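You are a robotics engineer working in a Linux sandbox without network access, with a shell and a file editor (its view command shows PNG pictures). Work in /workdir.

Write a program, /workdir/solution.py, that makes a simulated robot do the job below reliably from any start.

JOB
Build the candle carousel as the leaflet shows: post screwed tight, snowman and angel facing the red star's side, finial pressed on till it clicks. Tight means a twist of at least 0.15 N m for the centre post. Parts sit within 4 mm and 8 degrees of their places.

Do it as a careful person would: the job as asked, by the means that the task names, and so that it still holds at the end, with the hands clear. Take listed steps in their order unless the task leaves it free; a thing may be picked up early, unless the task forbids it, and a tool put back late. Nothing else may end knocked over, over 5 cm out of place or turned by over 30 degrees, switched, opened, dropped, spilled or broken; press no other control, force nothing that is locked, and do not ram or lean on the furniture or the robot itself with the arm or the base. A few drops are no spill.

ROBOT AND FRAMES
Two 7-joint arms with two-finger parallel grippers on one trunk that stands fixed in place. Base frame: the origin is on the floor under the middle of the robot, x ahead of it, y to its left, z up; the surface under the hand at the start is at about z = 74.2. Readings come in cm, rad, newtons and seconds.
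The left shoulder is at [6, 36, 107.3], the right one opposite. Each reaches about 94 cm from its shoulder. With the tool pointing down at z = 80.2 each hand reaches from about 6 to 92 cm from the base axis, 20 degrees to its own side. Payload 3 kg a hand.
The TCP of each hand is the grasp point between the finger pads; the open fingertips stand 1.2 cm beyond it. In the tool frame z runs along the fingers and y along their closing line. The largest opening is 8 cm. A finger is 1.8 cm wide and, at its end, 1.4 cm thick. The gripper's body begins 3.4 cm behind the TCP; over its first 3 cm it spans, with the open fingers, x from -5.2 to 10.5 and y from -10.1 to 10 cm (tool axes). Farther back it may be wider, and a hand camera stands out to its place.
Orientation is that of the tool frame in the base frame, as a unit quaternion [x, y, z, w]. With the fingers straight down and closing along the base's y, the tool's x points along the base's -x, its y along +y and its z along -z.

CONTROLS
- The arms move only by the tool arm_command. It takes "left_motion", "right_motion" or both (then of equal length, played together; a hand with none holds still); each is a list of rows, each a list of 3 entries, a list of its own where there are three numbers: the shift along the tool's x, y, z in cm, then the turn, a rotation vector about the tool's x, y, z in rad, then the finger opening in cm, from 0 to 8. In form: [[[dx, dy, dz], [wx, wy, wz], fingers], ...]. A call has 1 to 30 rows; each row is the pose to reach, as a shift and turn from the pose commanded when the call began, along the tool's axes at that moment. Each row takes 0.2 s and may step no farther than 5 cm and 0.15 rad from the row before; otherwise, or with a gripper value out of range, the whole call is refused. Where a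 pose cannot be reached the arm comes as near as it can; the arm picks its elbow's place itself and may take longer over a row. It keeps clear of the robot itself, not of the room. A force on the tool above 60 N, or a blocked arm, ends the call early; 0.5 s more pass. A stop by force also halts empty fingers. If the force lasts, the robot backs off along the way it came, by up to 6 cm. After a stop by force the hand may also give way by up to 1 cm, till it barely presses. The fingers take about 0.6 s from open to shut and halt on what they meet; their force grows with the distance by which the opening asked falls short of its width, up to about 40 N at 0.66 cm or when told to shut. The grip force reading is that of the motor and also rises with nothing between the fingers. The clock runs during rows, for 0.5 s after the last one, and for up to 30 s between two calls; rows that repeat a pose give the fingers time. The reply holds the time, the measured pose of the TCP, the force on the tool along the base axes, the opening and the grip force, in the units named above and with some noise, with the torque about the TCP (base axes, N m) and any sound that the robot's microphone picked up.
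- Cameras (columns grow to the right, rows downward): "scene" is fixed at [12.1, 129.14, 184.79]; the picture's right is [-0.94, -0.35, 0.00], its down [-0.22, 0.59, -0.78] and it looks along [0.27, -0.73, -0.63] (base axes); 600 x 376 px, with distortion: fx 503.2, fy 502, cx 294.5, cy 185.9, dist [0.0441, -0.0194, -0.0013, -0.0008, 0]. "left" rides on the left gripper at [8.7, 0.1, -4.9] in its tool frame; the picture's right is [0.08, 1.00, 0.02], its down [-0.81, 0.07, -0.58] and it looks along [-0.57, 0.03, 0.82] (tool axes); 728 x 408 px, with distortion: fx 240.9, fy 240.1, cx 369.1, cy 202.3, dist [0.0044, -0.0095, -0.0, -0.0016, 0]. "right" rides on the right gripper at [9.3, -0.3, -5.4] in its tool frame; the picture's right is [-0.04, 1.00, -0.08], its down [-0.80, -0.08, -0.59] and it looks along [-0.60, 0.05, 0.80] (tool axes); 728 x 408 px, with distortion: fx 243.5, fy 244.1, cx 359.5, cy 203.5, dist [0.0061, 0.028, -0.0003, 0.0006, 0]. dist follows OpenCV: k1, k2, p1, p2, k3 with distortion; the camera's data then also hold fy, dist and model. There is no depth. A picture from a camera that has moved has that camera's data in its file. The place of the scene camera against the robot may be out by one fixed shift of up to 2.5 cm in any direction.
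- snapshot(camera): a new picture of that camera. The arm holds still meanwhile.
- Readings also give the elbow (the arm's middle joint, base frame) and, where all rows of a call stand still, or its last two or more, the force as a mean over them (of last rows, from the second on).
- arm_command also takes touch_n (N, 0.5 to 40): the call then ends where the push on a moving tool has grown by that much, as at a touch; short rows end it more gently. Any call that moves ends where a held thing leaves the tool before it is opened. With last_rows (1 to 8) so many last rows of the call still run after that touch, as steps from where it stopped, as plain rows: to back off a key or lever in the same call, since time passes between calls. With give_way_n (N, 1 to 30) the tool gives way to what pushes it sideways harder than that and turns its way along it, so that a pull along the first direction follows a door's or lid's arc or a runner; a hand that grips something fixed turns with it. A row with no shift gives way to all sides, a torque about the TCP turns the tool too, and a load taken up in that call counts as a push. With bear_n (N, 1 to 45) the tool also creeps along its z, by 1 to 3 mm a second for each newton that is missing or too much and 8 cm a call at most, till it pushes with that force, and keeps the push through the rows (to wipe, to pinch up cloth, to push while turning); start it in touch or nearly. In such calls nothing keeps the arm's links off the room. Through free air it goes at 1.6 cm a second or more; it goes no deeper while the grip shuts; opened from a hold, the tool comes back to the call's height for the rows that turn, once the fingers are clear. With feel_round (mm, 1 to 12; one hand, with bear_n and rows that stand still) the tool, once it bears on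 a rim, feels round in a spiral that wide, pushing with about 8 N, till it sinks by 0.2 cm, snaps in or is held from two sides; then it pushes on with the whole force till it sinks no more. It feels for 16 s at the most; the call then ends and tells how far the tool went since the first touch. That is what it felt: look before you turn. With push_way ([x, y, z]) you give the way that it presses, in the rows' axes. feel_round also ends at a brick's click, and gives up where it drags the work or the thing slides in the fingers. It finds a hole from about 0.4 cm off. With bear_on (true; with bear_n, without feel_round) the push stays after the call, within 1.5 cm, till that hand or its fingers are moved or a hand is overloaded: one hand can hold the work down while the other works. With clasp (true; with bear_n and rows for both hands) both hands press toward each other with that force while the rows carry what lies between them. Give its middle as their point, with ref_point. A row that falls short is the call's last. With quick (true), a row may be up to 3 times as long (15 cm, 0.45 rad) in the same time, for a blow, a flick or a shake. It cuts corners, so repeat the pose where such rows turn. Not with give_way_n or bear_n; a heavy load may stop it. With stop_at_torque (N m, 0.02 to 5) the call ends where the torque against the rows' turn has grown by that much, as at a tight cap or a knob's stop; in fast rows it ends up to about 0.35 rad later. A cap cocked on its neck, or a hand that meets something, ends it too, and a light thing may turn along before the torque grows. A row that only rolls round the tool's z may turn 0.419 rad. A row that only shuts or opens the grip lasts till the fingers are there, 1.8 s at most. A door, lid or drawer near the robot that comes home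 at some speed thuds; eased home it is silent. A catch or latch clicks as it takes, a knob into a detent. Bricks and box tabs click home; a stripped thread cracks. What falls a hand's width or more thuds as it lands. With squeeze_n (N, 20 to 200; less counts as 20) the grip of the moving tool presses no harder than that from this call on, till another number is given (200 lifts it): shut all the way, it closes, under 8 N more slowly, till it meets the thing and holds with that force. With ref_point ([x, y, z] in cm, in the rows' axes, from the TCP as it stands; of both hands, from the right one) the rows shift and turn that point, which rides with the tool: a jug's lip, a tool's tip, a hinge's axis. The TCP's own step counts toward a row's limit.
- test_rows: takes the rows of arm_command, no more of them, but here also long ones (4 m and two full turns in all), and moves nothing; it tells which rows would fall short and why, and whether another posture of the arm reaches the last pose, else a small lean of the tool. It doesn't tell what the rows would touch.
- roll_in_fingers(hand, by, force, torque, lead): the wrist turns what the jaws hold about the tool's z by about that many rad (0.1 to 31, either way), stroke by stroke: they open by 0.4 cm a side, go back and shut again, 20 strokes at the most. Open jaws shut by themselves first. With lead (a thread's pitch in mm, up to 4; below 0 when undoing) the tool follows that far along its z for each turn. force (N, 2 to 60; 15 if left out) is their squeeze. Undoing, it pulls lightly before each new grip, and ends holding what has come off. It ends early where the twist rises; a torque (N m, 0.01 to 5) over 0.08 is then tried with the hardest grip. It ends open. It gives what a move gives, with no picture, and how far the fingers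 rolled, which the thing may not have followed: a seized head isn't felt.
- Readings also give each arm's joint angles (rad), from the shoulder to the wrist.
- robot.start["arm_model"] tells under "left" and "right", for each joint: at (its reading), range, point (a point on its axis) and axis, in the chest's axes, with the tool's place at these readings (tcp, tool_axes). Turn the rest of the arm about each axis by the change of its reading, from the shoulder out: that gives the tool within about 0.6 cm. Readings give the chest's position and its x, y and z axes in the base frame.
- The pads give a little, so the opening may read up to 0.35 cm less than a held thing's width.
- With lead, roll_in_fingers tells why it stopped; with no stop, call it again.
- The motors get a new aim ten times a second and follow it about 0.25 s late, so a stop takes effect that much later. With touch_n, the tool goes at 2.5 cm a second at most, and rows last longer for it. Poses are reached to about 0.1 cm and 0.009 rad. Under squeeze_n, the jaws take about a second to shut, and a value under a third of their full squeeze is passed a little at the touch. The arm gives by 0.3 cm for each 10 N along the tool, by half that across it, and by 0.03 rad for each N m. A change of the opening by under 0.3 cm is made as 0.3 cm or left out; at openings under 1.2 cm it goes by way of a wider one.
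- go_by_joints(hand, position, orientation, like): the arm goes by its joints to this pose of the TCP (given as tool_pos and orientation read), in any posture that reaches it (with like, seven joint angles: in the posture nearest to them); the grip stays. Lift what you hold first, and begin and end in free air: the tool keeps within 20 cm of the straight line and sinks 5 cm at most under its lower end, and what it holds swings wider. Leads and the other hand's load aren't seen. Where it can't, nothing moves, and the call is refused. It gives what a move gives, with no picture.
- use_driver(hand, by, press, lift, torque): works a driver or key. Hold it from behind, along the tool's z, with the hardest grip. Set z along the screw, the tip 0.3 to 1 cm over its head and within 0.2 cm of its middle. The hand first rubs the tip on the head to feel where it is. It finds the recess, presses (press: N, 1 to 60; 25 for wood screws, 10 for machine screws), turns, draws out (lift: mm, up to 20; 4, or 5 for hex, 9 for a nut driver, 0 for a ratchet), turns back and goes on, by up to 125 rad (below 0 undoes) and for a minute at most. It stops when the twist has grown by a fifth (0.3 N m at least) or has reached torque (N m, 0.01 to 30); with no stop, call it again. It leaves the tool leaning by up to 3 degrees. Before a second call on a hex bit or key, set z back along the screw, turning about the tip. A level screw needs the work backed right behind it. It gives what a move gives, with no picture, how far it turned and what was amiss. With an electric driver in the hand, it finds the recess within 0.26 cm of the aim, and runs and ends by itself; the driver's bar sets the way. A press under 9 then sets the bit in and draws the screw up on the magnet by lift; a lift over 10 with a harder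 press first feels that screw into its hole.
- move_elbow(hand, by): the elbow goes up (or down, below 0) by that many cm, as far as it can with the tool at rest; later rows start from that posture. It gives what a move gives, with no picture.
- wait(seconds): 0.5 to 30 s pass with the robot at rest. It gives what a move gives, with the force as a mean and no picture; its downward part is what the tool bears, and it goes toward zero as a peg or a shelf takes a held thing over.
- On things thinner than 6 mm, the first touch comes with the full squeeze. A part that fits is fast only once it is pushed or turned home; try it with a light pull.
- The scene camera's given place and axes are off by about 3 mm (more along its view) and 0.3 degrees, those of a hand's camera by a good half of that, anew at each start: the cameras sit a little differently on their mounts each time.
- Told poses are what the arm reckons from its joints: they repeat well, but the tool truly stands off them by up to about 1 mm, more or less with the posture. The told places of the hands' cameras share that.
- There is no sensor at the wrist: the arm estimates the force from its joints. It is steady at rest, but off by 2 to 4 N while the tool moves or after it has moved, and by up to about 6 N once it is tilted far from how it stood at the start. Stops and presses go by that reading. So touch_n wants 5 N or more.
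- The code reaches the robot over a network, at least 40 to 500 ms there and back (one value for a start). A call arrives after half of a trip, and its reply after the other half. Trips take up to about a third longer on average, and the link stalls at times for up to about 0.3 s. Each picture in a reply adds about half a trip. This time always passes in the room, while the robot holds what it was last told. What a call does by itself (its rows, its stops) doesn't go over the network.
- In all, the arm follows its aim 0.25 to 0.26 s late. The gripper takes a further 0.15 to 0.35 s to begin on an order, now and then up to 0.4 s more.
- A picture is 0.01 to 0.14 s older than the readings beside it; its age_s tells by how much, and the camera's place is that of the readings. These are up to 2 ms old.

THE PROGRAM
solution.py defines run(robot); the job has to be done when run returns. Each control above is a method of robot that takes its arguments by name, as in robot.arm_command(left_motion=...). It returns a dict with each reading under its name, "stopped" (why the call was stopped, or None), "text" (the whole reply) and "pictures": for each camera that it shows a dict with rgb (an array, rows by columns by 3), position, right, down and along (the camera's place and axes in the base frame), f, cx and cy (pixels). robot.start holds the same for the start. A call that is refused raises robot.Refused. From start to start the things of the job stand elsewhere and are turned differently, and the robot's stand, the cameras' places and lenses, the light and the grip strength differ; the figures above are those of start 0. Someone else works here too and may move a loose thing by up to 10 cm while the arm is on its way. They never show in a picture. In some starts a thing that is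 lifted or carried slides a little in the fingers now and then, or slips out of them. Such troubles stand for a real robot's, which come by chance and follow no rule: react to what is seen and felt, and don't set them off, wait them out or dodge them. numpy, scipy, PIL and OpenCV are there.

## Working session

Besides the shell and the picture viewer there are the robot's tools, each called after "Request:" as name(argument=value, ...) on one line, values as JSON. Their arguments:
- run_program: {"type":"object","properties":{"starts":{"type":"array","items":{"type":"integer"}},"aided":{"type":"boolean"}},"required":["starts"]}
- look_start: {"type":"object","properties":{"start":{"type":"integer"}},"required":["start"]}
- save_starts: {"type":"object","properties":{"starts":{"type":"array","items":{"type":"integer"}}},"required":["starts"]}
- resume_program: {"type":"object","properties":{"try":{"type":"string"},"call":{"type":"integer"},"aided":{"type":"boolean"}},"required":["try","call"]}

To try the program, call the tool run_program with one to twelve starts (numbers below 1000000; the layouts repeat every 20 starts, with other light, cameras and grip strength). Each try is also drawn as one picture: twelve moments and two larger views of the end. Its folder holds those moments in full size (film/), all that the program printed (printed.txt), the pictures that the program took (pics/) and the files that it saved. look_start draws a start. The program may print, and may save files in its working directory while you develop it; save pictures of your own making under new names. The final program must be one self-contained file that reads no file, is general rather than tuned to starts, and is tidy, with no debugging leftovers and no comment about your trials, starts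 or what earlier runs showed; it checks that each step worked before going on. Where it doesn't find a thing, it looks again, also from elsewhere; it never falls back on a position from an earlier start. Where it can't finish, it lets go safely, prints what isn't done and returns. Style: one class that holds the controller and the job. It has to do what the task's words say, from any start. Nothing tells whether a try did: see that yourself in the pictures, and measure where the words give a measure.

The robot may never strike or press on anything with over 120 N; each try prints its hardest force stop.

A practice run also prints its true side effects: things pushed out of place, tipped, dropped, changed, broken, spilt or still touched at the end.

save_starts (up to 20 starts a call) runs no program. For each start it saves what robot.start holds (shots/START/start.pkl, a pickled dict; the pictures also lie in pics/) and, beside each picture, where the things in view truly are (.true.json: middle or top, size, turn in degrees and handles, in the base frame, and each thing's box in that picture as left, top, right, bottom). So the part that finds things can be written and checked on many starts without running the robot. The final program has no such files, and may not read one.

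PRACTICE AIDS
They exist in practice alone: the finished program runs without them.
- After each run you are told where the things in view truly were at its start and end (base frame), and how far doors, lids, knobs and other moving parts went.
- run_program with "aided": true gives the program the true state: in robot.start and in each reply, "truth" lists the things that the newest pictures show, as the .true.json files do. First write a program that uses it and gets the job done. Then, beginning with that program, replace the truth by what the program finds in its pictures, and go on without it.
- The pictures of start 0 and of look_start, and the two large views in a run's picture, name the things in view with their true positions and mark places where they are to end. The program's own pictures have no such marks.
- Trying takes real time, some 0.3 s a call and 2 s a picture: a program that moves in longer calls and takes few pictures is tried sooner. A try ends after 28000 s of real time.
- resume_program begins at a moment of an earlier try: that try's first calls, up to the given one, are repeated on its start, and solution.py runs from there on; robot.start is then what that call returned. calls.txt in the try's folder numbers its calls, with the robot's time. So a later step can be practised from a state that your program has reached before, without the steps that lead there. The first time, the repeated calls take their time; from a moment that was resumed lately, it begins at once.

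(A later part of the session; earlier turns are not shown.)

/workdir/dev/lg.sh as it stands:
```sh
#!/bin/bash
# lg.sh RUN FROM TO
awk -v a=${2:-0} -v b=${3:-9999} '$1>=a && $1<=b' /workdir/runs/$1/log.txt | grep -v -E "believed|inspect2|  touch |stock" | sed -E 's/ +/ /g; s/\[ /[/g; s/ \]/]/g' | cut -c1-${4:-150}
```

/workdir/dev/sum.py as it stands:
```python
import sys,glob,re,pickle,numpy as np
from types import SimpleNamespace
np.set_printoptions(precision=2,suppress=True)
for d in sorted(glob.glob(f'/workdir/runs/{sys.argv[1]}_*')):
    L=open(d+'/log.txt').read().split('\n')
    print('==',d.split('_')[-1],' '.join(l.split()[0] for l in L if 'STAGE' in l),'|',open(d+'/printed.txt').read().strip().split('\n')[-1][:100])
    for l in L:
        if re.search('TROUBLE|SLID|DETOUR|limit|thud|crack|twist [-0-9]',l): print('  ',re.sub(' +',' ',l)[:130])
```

```bash
cd /workdir && python dev/sum.py 021 | grep -v -E "no way to take|get round the base" | cut -c1-130
```

```text
== start42 84 351 392 456 501 542 585 712 778 823 856 | The carousel is built.
    143 446 twist 0.04
    173 516 twist 0.15
    203 583 twist 0.13
    233 652 twist 0.1
    283 852 twist 0.15
    313 921 twist 0.18
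    343 989 twist 0.27
    605 1737 TROUBLE the candle slipped out of the fingers
== start43 61 218 251 296 337 378 416 460 502 550 589 | The carousel is built.
    123 332 twist 0.11
    152 391 twist -0.01
    181 450 twist -0.08
    210 508 twist 0.2
== start44 66 134 171 237 333 377 414 453 495 545 573 | The carousel is built.
    126 384 twist 0.42
    476 1323 inhand here m0.38 SLID candle [41.36 -5.4 80.71] t0 m0.62 p0.83 | err [0.06 0. 0.01] t0
== start45 68 166 205 244 347 391 461 501 543 590 625 | The carousel is built.
    129 416 twist 0.12
    158 480 twist 0.29
    382 1061 DETOUR there is no free way for the arm
    408 1121 TROUBLE the candle has moved
== start46 82 156 201 242 291 330 369 413 456 503 536 | The carousel is built.
    54 124 DETOUR the base slipped out of the fingers
    54 124 TROUBLE the base slipped out of the fingers
    148 421 twist 0.3
== start48 86 160 197 296 342 385 423 462 503 550 603 | The carousel is built.
    47 100 DETOUR there is no free way for the arm
    152 386 twist 0.46
== start49 63 153 191 234 304 344 385 434 537 679 | Not done: candle, candle, fan, finial.
    145 388 twist 0.46
    514 1391 TROUBLE the candle doesn't go into its seat
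    516 1395 DETOUR the candle slipped out of the fingers
== start51 924 | Not done: post, tree, angel, snowman, candle, candle, candle, candle, fan, finial.
    326 709 TROUBLE the base has moved
    561 1221 TROUBLE the base has moved
    812 1799 TROUBLE the fingers didn't get round the finial as planned
== start53 59 127 169 209 246 287 325 367 410 456 492 | The carousel is built.
    119 336 twist 0.46
== start55 77 180 220 281 322 367 437 480 519 570 688 | The carousel is built.
    49 102 DETOUR the base slipped out of the fingers
    49 102 TROUBLE the base slipped out of the fingers
    142 378 twist 0.2
    172 433 twist 0.3
    242 587 inhand here m0.25 SLID angel [46.27 1.7 82.23] t0 y-59.6 m0.42 p0.32 | err [-0.03 0. 0.13] t1 dy-3.6
    383 914 TROUBLE the candle has moved
    427 1022 DETOUR there is no free way for the arm
    589 1459 . go_by_joints heard: thud stopped (left hand): the held thing left the tool; the commanded pose is now the measured 
    589 1459 DETOUR the finial slipped out of the fingers
    589 1459 TROUBLE the finial slipped out of the fingers
    650 1572 TROUBLE the finial slipped out of the fingers
== start56 65 135 177 213 249 298 338 378 419 469 517 | The carousel is built.
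    124 359 twist 0.31
== start57 59 188 249 293 333 374 418 460 506 554 614 | The carousel is built.
    120 347 twist 0.14
    150 406 twist 0.22
    180 465 twist 0.21
```

```bash
cd /workdir && sed -E 's/ +/ /g; s/\[ /[/g; s/ \]/]/g' runs/021_start51/log.txt | cut -c1-130 | head -22; n=$(grep -m1 TROUBLE runs/021_start49/log.txt | awk '{print $1}'); echo; bash dev/lg.sh 021_start49 $((n-28)) $((n+32)) 200 | grep -v "felt candle"
```

```text
 38 67 track base [67.76 -16.8 78.19] t0 y69.7 m0.12 p0.39 | err [-3.64 -18.3 2.49] t0 dy64.7
 69 122 track base [67.92 -17.02 78.19] t0 y67.4 m0.12 p0.45 | err [-3.48 -18.52 2.49] t0 dy62.4
 100 177 track base [67.82 -16.9 78.19] t0 y69.1 m0.12 p0.41 | err [-3.58 -18.4 2.49] t0 dy64.1
 100 177 survey base [67.9 -17.02 78.06] t0 y69.9 m0.13 p0.53 | err [-3.5 -18.52 2.36] t0 dy64.9
 100 177 stock post [57.19 19.91 83.74] t0 m0.63 p0.78 | err [-0.11 0.21 -0.06] t0
 100 177 stock tree [63.73 -15.14 78.16] t0 m0.39 p0.69 | err [-0.07 -0.14 0.06] t0
 100 177 stock candle [63.97 -26.2 78.31] t0 m0.62 p0.76 | err [0.17 -0.1 0.21] t0
 100 177 stock candle [79.49 -19.18 78.74] t0 m0.57 p0.74 | err [-0.21 -0.38 0.64] t0
 100 177 stock candle [74.71 -19.92 78.18] t0 m0.56 p0.74 | err [0.21 -0.02 0.08] t0
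 100 177 stock candle [69.84 -20.75 78.1] t0 m0.56 p0.72 | err [0.14 -0.15 -0.] t0
 100 177 stock fan [71.17 23.39 76.94] t0 m0.35 p0.84 | err [0.17 0.29 0.84] t0
 100 177 stock finial [77.83 -4.04 76.62] t138 m0.47 p0.40 | err [15.23 -42.54 1.72] t85
 123 242 stock snowman [79.24 -13.5 78.27] t0 m0.38 p0.26 | err [-0.56 -0.3 0.37] t0
 158 311 track base [68.11 -16.96 78.06] t0 y71.4 m0.12 p0.36 | err [-3.29 -18.46 2.36] t0 dy66.4
 158 311 inspect2 tree [63.72 -15.02 78.34] t0 m0.67 p0.79 | err [-0.08 -0.02 0.24] t0
 162 323 track base [68.21 -17.11 78.06] t0 y69.7 m0.12 p0.44 | err [-3.19 -18.61 2.36] t0 dy64.7
 162 323 inspect3 tree [63.77 -15.02 78.35] t0 m0.64 p0.73 | err [-0.03 -0.02 0.25] t0
 162 323 neighbour candle [63.84 -25.75 79.99] t0 m0.58 p0.70 | err [0.04 0.35 1.89] t0
 162 323 neighbour candle [69.48 -20.47 78.37] t0 m0.74 p0.83 | err [-0.22 0.13 0.27] t0
 162 323 stock angel [73.23 -15.87 77.96] t0 m0.58 p0.32 | err [-0.37 0.03 0.26] t0
 166 335 track base [68.24 -17.05 78.06] t0 y68.5 m0.08 p0.46 | err [-3.16 -18.55 2.36] t0 dy63.5
 166 335 inspect2 candle [74.55 -19.82 78.77] t0 m0.63 p0.70 | err [0.05 0.08 0.67] t0

 489 1294 track base [42.96 2.72 76.17] t0 y-76.7 m0.46 p0.50 | err [0.06 -0.08 0.07] t0 dy0.3
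 489 1294 inspect6 candle [46.96 10.91 80.68] t0 m0.49 p0.54 | err [-0.64 0.61 0.38] t0
 489 1294 mount candle [8.63 15.67 0.33] False 0.0
 489 1294 grasp candle right way 8 lean -25 score 3.79
 494 1312 pregrasp d0.20e0.16 candle [47.16 10.87 80.68] t0 m0.09 p0.24 | err [-0.44 0.57 0.38] t0
 497 1318 width 1.2 1.5 off [0.08 0.04 0.03]
 503 1342 inhand here m0.11 candle [38.2 -4.67 82.24] t0 m0.18 p0.59 | err [-0.1 0.23 1.84] t3
 503 1342 track base [42.95 2.83 76.17] t0 y-76.6 m0.58 p0.61 | err [0.05 0.03 0.07] t0 dy0.4
 505 1346 lowered [0.02 -0.04 2.38] [1.4, 0.4, 1.1] True
 506 1348 felt {} [0.1 -0.01 2.34] None
 507 1365 . arm_command the right tool went since the first touch: [0.12, -0.03, -0.02]
 507 1365 felt {'feel_round': 4} [0.23 -0.03 2.31] None
 510 1369 lowered [0.09 -0.01 2.39] [0.1, -0.2, 1.1] True
 511 1386 . arm_command the right tool went since the first touch: [0.12, 0.53, -0.02]
 511 1386 felt {'feel_round': 7} [0.19 0.56 2.34] None
 514 1391 lowered [0.05 0.05 2.38] [0.6, 1.0, 1.0] True
 514 1391 TROUBLE the candle doesn't go into its seat
 516 1395 . go_by_joints stopped (right hand): the held thing left the tool; the commanded pose is now the measured one
 516 1395 DETOUR the candle slipped out of the fingers
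 525 1422 track base [42.91 2.8 76.17] t0 y-76.7 m0.49 p0.46 | err [0.01 -0. 0.07] t0 dy0.3
 533 1449 track base [42.81 2.71 76.17] t0 y-76.6 m0.49 p0.43 | err [-0.09 -0.09 0.07] t0 dy0.4
 537 1457 track base [42.82 2.8 76.17] t0 y-76.4 m0.53 p0.47 | err [-0.08 -0. 0.07] t0 dy0.6
 537 1457 inspect3 candle [38.32 -4.86 80.24] t0 m0.49 p0.69 | err [0.02 -0.06 -0.16] t2
 537 1457 mount candle [0.1 -0.15 -0.11] True 0.0
 537 1457 STAGE 8 real 1497 cpu 118
```

```bash
cd /workdir && for s in 42 43 57 44 48; do echo == $s; grep -E "torques" runs/021_start$s/log.txt | head -8 | sed -E 's/ +/ /g; s/\[ /[/g; s/ \]/]/g; s/^ [0-9]+ [0-9]+ torques//; s/,//g' | paste - - | cut -c1-170; done;  bash dev/lg.sh 021_start49 430 489 130 | grep -v "track"
```

```text
== 42
 [0.01 -0.09 -0.11 -0.15] [-1.4 0.7 9.4] [33.0 -118.0]	 [-0.12 -0.13 -0.14 -0.12] [-4.3 -0.3 -1.6] [33.0 -118.0]
 [0.19 0.1 0.04 0.01] [-2.1 0.1 10.9] [8.0 -143.0]	 [-0.07 -0.06 -0.07 -0.06] [-2.7 -0.1 -2.3] [8.0 -143.0]
 [-0.06 -0.15 -0.21 -0.2] [-1.6 -0.4 14.0] [4.0 -147.0]	 [-0.28 -0.29 -0.28 -0.29] [-3.4 -1.5 -1.3] [4.0 -147.0]
 [0.05 0.02 -0.01 -0.03] [-2.7 -1.4 7.9] [-21.0 -172.0]	 [-0.09 -0.1 -0.09 -0.09] [-3.5 -1.5 -0.2] [-21.0 -172.0]
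== 43
 [-0.06 -0.1 -0.1 -0.11] [-0.6 -4.1 8.8] [51.0 -67.0]	 [-0.2 -0.2 -0.21 -0.2] [-0.2 -4.7 0.0] [51.0 -67.0]
 [-0.28 -0.35 -0.46 -0.51] [0.5 -5.0 10.8] [51.0 -67.0]	 [-0.39 -0.39 -0.38 -0.39] [0.4 -7.1 0.4] [51.0 -67.0]
 [-0.22 -0.32 -0.43 -0.47] [-0.1 -3.0 16.2] [51.0 -67.0]	 [-0.28 -0.28 -0.27 -0.27] [0.5 -5.6 -1.7] [51.0 -67.0]
 [-0.06 -0.09 -0.13 -0.26] [0.2 -6.3 4.0] [51.0 -67.0]	 [-0.34 -0.34 -0.34 -0.34] [-0.1 -6.2 -1.2] [51.0 -67.0]
== 57
 [0.0 -0.04 -0.06 -0.08] [-2.1 2.4 12.0] [-154.0 -77.0]	 [-0.19 -0.18 -0.19 -0.19] [-2.0 2.3 -0.8] [-154.0 -77.0]
 [0.08 0.01 0.01 0.09] [-0.5 -0.8 8.9] [-154.0 -77.0]	 [-0.18 -0.17 -0.17 -0.18] [-0.5 1.4 -1.9] [-154.0 -77.0]
 [0.2 0.19 0.17 0.17] [-1.9 0.4 13.5] [-154.0 -77.0]	 [-0.04 -0.02 -0.02 -0.03] [-2.0 2.4 0.2] [-154.0 -77.0]
== 44
 [0.49 0.48 0.41 0.57] [2.3 3.6 9.0] [172.0 -81.0]	 [0.06 0.07 0.07 0.07] [1.2 1.6 -0.6] [173.0 -81.0]
== 48
 [0.41 0.35 0.34 0.5] [4.2 3.3 10.5] [105.0 -61.0]	 [-0.07 -0.06 -0.06 -0.06] [2.6 1.4 -1.1] [105.0 -61.0]
 430 1106 inspect3 candle [37.06 5.82 80.29] t0 m0.49 p0.71 | err [-0.04 0.12 -0.11] t0
 434 1120 inspect4 candle [37.18 5.66 80.34] t0 m0.56 p0.74 | err [0.08 -0.04 -0.06] t0
 434 1120 mount candle [0.09 -0.01 -0.01] True 0.0
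 434 1120 STAGE 7 real 1146 cpu 97
 443 1141 inspect3 candle [83.34 -10.51 78.68] t0 m0.65 p0.79 | err [0.04 0.09 -0.02] t0
 443 1141 mount candle [43.72 -3.99 -1.67] False 0.0
 443 1141 grasp candle right way 0 lean 25 score 4.27
 448 1151 pregrasp d0.12e0.71 candle [83.44 -10.44 78.68] t0 m0.71 p0.91 | err [0.14 0.16 -0.02] t0
 451 1157 width 1.5 1.5 off [0.01 0.03 0.08]
 457 1170 inhand here m0.29 candle [39.64 -6.54 84.23] t0 m0.30 p0.86 | err [0.04 0.06 0.03] t0
 460 1176 lowered [0.08 -0.03 0.88] [1.3, 0.8, -2.1] True
 461 1179 felt {} [0.1 -0.01 -0.05] None
 461 1179 felt candle [39.51 -6.53 80.3] t0 | err [0.01 0.07 -0.1] t1
 462 1181 pressed [0.11 -0.02 -0.08] [-0.3, -0.7, 18.8]
 479 1256 inspect3 candle [59.55 3.19 77.47] t90 m0.43 p0.51 | err [9.15 5.09 -2.83] t0
 481 1260 inspect4 candle [50.52 -1.95 80.29] t0 m0.65 p0.73 | err [0.12 -0.05 -0.01] t0
 485 1277 inspect5 candle [45.31 10.81 79.02] t90 m0.50 p0.87 | err [-2.29 0.51 -1.28] t0
 489 1294 inspect6 candle [46.96 10.91 80.68] t0 m0.49 p0.54 | err [-0.64 0.61 0.38] t0
 489 1294 mount candle [8.63 15.67 0.33] False 0.0
 489 1294 grasp candle right way 8 lean -25 score 3.79
```

```bash
cd /workdir && wc -l src/*.py && cat src/00_head.py src/10_shapes.py
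```

```text
   12 src/00_head.py
  229 src/10_shapes.py
  139 src/15_arm.py
  502 src/20_vision.py
  828 src/30_builder.py
 1710 total
"""Builds the candle carousel. Lengths are in cm; the parts' drawings are for a base 20 cm across."""
import itertools
from types import SimpleNamespace

import cv2
import numpy as np
from scipy import ndimage
from scipy.spatial.transform import Rotation

UP = np.array([0.0, 0.0, 1.0])
DOWN = np.diag([-1.0, 1.0, -1.0])
SIDE, OTHER = {"left": 1, "right": -1}, {"left": "right", "right": "left"}

# Turned bodies, foot first, piece by piece: colour and (height, radius) points.
PROFILES = {
    "base": [("wood", [(0, 10), (0.65, 10)]), ("red", [(0.65, 10.02), (1.65, 10.02)]),
             ("wood", [(1.65, 10), (2.1, 10), (2.3, 9.8)]), ("brass", [(2.3, 1.3), (2.75, 1.3)]),
             ("brass", [(2.75, 0.38), (3.9, 0.38)])],
    "post": [("wood", [(0, 0.9), (9.4, 0.9)]), ("red", [(9.4, 0.9), (9.9, 1.3), (13.1, 1.3), (13.6, 0.9)]),
             ("brass", [(13.6, 0.9), (14.9, 0.9)]), ("brass", [(14.9, 0.25), (19, 0.25)])],
    "tree": [("green", [(0, 1.35), (1.1, 1.35)]), ("green", [(1.1, 1.6), (2.4, 1.6), (3.4, 1.0)]),
             ("green", [(3.45, 1.27), (4.3, 1.27), (5.3, 0.6)]), ("green", [(5.35, 0.85), (7, 0.05)])],
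    "angel": [("blue", [(0, 1.3), (1.5, 1.3), (2.7, 1.25), (3.8, 1.0), (4.5, 0.65)]),
              ("wood", [(4.5, 0.6), (5.0, 0.9), (5.6, 0.9), (5.9, 0.7)]), ("brass", [(5.9, 0.75), (6.2, 0.75)])],
    "snowman": [("white", [(0, 1.3), (1, 1.3), (1.8, 1.55), (2.7, 1.55), (3.5, 0.9)]),
                ("red", [(3.5, 0.9), (3.85, 0.9)]), ("white", [(3.85, 0.8), (4.2, 1.05), (5.1, 1.05), (5.4, 0.8)]),
                ("black", [(5.4, 1.13), (5.6, 1.13)]), ("black", [(5.6, 0.73), (6.6, 0.73)])],
    "candle": [("red", [(0, 0.7), (6.4, 0.7), (7, 0.25)])],
    "fan": [("wood", [(0, 1.6), (0.9, 1.6)]), ("red", [(0.9, 1.05), (2.8, 1.05)])],
    "finial": [("brass", [(0, 0.8), (1.3, 0.8)]), ("brass", [(1.3, 0.85), (1.6, 1.03), (1.9, 1.03), (3.4, 0.05)])],
}
DECK = 2.3
PEGS = {"tree": (0, 5.2), "angel": (4.73, -1.15), "snowman": (-4.73, -1.15)}
PEG_TOP, STUD_TOP, CUP_TOP, BOSS_TOP = 3.5, 3.9, 3.8, 2.75
CUPS = [(5.8, 5.8), (-5.8, 5.8), (-5.8, -5.8), (5.8, -5.8)]
STAR = (0, -7.0)
WING = [(0, 4.3), (1.85, 5.1), (1.28, 3.0), (0.6, 3.0)]
WING_Y, WING_HALF = 1.06, 0.11
FACE = [(0, -1.15, 4.6), (0, -1.25, 4.6), (0, -1.35, 4.6), (0, -1.58, 2.05), (0, -1.57, 2.75), (0.35, -1.02, 4.9), (-0.35, -1.02, 4.9)]
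COLOURS = ["red", "green", "blue", "white", "black", "brass", "wood", "board"]
# First guesses for board, deck and table: log brightness against the table, log red over green, log yellow over blue.
PALETTE = np.array([(-0.5, 0.04, 0.09), (-0.1, 0.3, 0.62), (0, 0.26, 0.46)])
# The colour by which a part is first spotted, and its height on the part.
KEYS = {"post": ("red", 11.5), "tree": ("green", 2.8), "angel": ("blue", 2.0), "snowman": ("white", 2.2),
        "candle": ("red", 3.4), "fan": ("red", 1.9), "finial": ("brass", 1.4)}
# How much of its paint a good picture shows of a part whose colours are hard to tell from the room's.
FULL_PAINT = {"base": 0.35, "angel": 0.3, "snowman": 0.25, "finial": 0.4}
LEAST_MATCH, LEAST_BASE_MATCH = 0.33, 0.22
# The angles from upright at which each part can lie on a flat top.
LYING = {"post": [1.54], "tree": [1.72], "angel": [1.62], "snowman": [1.71], "candle": [1.57], "fan": [], "finial": [1.47, 2.18]}


def unit(v):
    return v / np.maximum(np.linalg.norm(v, axis=-1, keepdims=True), 1e-9)


def turn(vector):
    return Rotation.from_rotvec(vector).as_matrix()


def spun(angle):
    return turn(np.multiply.outer(angle, UP))


def wrapped(angle):
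    return (angle + np.pi) % (2 * np.pi) - np.pi


def heading(v):
    return np.arctan2(v[..., 1], v[..., 0])


def swing(a, b):
    """The shortest rotation that takes direction a to direction b."""
    normal = np.cross(a, b)
    return turn(unit(normal) * np.arctan2(np.linalg.norm(normal, axis=-1), np.sum(a * b, -1))[..., None])


def rays(count, shift=0.0):
    a = (np.arange(count) + shift) * 2 * np.pi / count
    return np.stack([np.cos(a), np.sin(a), 0 * a], 1)


def lathe(colour, profile, around=24, step=0.25):
    """Skin samples of a turned piece, as rows of place, normal and colour."""
    rows = []
    for (z0, r0), (z1, r1) in zip(profile, profile[1:]):
        length = np.hypot(z1 - z0, r1 - r0)
        count = max(1, round(length / step))
        for f in (np.arange(count) + 0.5) / count:
            out = rays(around, 0.618 * len(rows))
            place = out * (r0 + f * (r1 - r0)) + UP * (z0 + f * (z1 - z0))
            normal = (out * (z1 - z0) - UP * (r1 - r0)) / length
            rows.append(np.c_[place, normal, np.full(around, COLOURS.index(colour))])
    return np.vstack(rows)


def patch(colour, places, normal):
    return np.array([[*place, *normal, COLOURS.index(colour)] for place in places], float)


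def ring(colour, z, r):
    """Samples of a round edge, as rows of place, tangent and the colour that ends there."""
    out = rays(int(22 * r ** 0.7))
    return np.c_[out * r + UP * z, np.cross(UP, out), np.full(len(out), COLOURS.index(colour))]


def seam(colour, corners, step=0.2):
    rows = []
    for a, b in zip(np.array(corners, float), np.array(corners, float)[1:]):
        count = max(2, round(np.linalg.norm(b - a) / step))
        rows += [np.r_[a + (b - a) * k / count, unit(b - a), COLOURS.index(colour)] for k in range(1, count)]
    return np.array(rows)


def put(rows, place, rot=np.eye(3)):
    return np.c_[rows[:, :3] @ rot.T + place, rows[:, 3:6] @ rot.T, rows[:, 6:]]


def drawing(kind):
    """A part's model: the skin and edges of its turned body, and those of the marks that tell its facing."""
    pieces = PROFILES[kind]
    around, step = {"base": (48, 0.5), "post": (28, 0.4)}.get(kind, (28, 0.2))
    skin = [lathe(colour, points, around, step) for colour, points in pieces]
    ends = {p: colour for colour, points in sorted(pieces, key=lambda piece: -COLOURS.index(piece[0]))
            for p in (points[0], points[-1])}
    edges = [ring(colour, z, r) for (z, r), colour in ends.items() if r > 0.2]
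    marks, lines = [np.zeros((0, 7))], [np.zeros((0, 7))]
    if kind == "base":
        for name, peg in PEGS.items():
            marks.append(patch(PROFILES[name][0][0], np.r_[rays(8) * 0.9, rays(12) * 1.25] + (*peg, DECK), UP))
            lines.append(put(ring(PROFILES[name][0][0], DECK, 1.6), (*peg, 0)))
        for cup in CUPS:
            lines += [put(ring("brass", z, r), (*cup, 0)) for z, r in ((CUP_TOP, 1.17), (DECK, 1.17))]
            marks.append(put(lathe("brass", [(DECK, 1.17), (CUP_TOP, 1.17)], step=0.4), (*cup, 0)))
        star = rays(10, 2.5) * np.tile([1.6, 0.66], 5)[:, None]
        marks.append(patch("red", np.r_[star * 0.3, star * 0.6] + (*STAR, DECK), UP))
        lines.append(seam("red", np.r_[star, star[:1]] + (*STAR, DECK), 0.3))
    if kind == "angel":
        for sign, face in itertools.product((1, -1), (1, -1)):
            spots = [(0.3, 3.6), (0.4, 4.1), (0.8, 3.3), (0.8, 3.8), (0.9, 4.4), (1.1, 3.2), (1.25, 3.7), (1.4, 4.2), (1.6, 4.8)]
            marks.append(patch("brass", [(sign * x, WING_Y + WING_HALF * face, z) for x, z in spots], (0, face, 0)))
        lines += [seam("brass", [(sign * x, WING_Y, z) for x, z in WING]) for sign in (1, -1)]
    if kind == "snowman":
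        marks.append(put(lathe("red", [(1.05, 0.17), (1.55, 0.02)], 12, 0.08), UP * 4.6, turn([np.pi / 2, 0, 0])))
    z, r = np.array([p for _, points in pieces for p in points], float).T
    plain = COLOURS.index("brass" if kind == "base" else "wood")
    painted = [rows for rows in (marks[1:] if kind == "base" else skin) if rows[0, 6] != plain]
    paint = [rows[(np.arange(90 // len(painted)) * 0.618 % 1 * len(rows)).astype(int)] for rows in painted]
    return SimpleNamespace(paint=np.vstack(paint), skin=np.vstack(skin), edges=np.vstack(edges), marks=np.vstack(marks),
                           lines=np.vstack(lines), z=z + 1e-6 * np.arange(len(z)), r=r, height=z[-1])


MODELS = {kind: drawing(kind) for kind in PROFILES}


def thing_at(kind, foot, rot, scale, faced=False):
    """A part in the room; faced says that its turn about its own axis is known."""
    return SimpleNamespace(kind=kind, foot=np.array(foot, float), rot=rot, scale=scale, faced=faced or kind == "base")


def on(thing, points):
    return np.asarray(points, float) * thing.scale @ thing.rot.T + thing.foot


def balls_of(thing, step=0.7):
    """Balls (x, y, z, radius) that fill a part."""
    model = MODELS[thing.kind]
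    z = np.linspace(0.5, model.height - 0.4, round(model.height / step))
    rows = np.c_[np.outer(z, UP), np.interp(z, model.z, model.r)]
    if thing.kind == "base":
        rows = np.array([(*cup, CUP_TOP - 0.7, 1.35) for cup in CUPS] + [(0, 0, BOSS_TOP - 0.6, 1.4)]
                        + [(*peg, PEG_TOP - 0.3, 0.4) for peg in PEGS.values()] + [(0, 0, STUD_TOP - 0.3, 0.45)])
    if thing.kind == "fan":
        blades = np.vstack([rays(round(5 * r)) * r for r in (7.3, 6.0, 4.6, 3.0)]) + 0.6 * UP
        rows = np.r_[rows, np.c_[blades, np.full(len(blades), 0.95)]]
    if thing.kind == "angel":
        tips = np.array([(x * sign, WING_Y, z) for x, z in ((1.45, 4.6), (1.0, 3.5)) for sign in (1, -1)])
        rows = np.r_[rows, np.c_[tips, np.full(4, 0.65)] if thing.faced else [(0, 0, 4.5, 2.15)]]
    return np.c_[on(thing, rows[:, :3]), rows[:, 3] * thing.scale]


def bulk_of(thing):
    """Balls for all that a carried thing may touch with; the base's plate is otherwise part of the ground."""
    plate = np.r_[rays(36) * 8.9, rays(18) * 5.5, rays(6) * 2] + DECK / 2 * UP
    extra = np.c_[on(thing, plate), np.full(len(plate), 1.2 * thing.scale)]
    return np.r_[balls_of(thing), extra[:len(plate) * (thing.kind == "base")]]


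def all_balls(things):
    return np.vstack([np.zeros((0, 4))] + [balls_of(thing) for thing in things])


def screens(things):
    """Balls for what these things hide from a camera."""
    return all_balls([thing for thing in things if thing.kind != "base"])


def ball_gaps(points, balls):
    return (np.linalg.norm(points[..., None, :] - balls[:, :3], axis=-1) - balls[:, 3]).min(-1, initial=99)


def middle_of(thing):
    return on(thing, UP * MODELS[thing.kind].height / 2)


def stands(thing):
    return thing.rot[2, 2] > 0.95


def moved(thing, place, rot):
    return thing_at(thing.kind, rot @ thing.foot + place, rot @ thing.rot, thing.scale, thing.faced)


def levelled(thing):
    """The same pose of a round part, with its y axis level."""
    axis = thing.rot[:, 2]
    rot = spun(heading(axis)) @ turn([0, np.arccos(axis[2].clip(-1, 1)), 0])
    return SimpleNamespace(**{**vars(thing), "rot": rot})


def inclined(thing, tilt):
    """A round part turned about its middle till its axis is at this angle from upright."""
    rot = spun(heading(thing.rot[:, 2])) @ turn([0, tilt, 0])
    return thing_at(thing.kind, middle_of(thing) - rot[:, 2] * MODELS[thing.kind].height * thing.scale / 2, rot, thing.scale)


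def resting(kind, spot, rot, scale, faced):
    """A part in this attitude, with its lowest point level with the spot and its middle above it."""
    thing = thing_at(kind, (0, 0, 0), rot, scale, faced)
    lowest = on(thing, np.r_[MODELS[kind].skin, MODELS[kind].edges][:, :3])[:, 2].min()
    return moved(thing, spot - (*middle_of(thing)[:2], lowest), np.eye(3))


def apart(a, b):
    return np.linalg.norm(middle_of(a) - middle_of(b))


def overlaps(thing, others):
    """Whether a thing would be mostly inside the others."""
    return np.median(ball_gaps(balls_of(thing)[:, :3], all_balls([other for other in others if other.kind != "fan"]))) < 0.2
```

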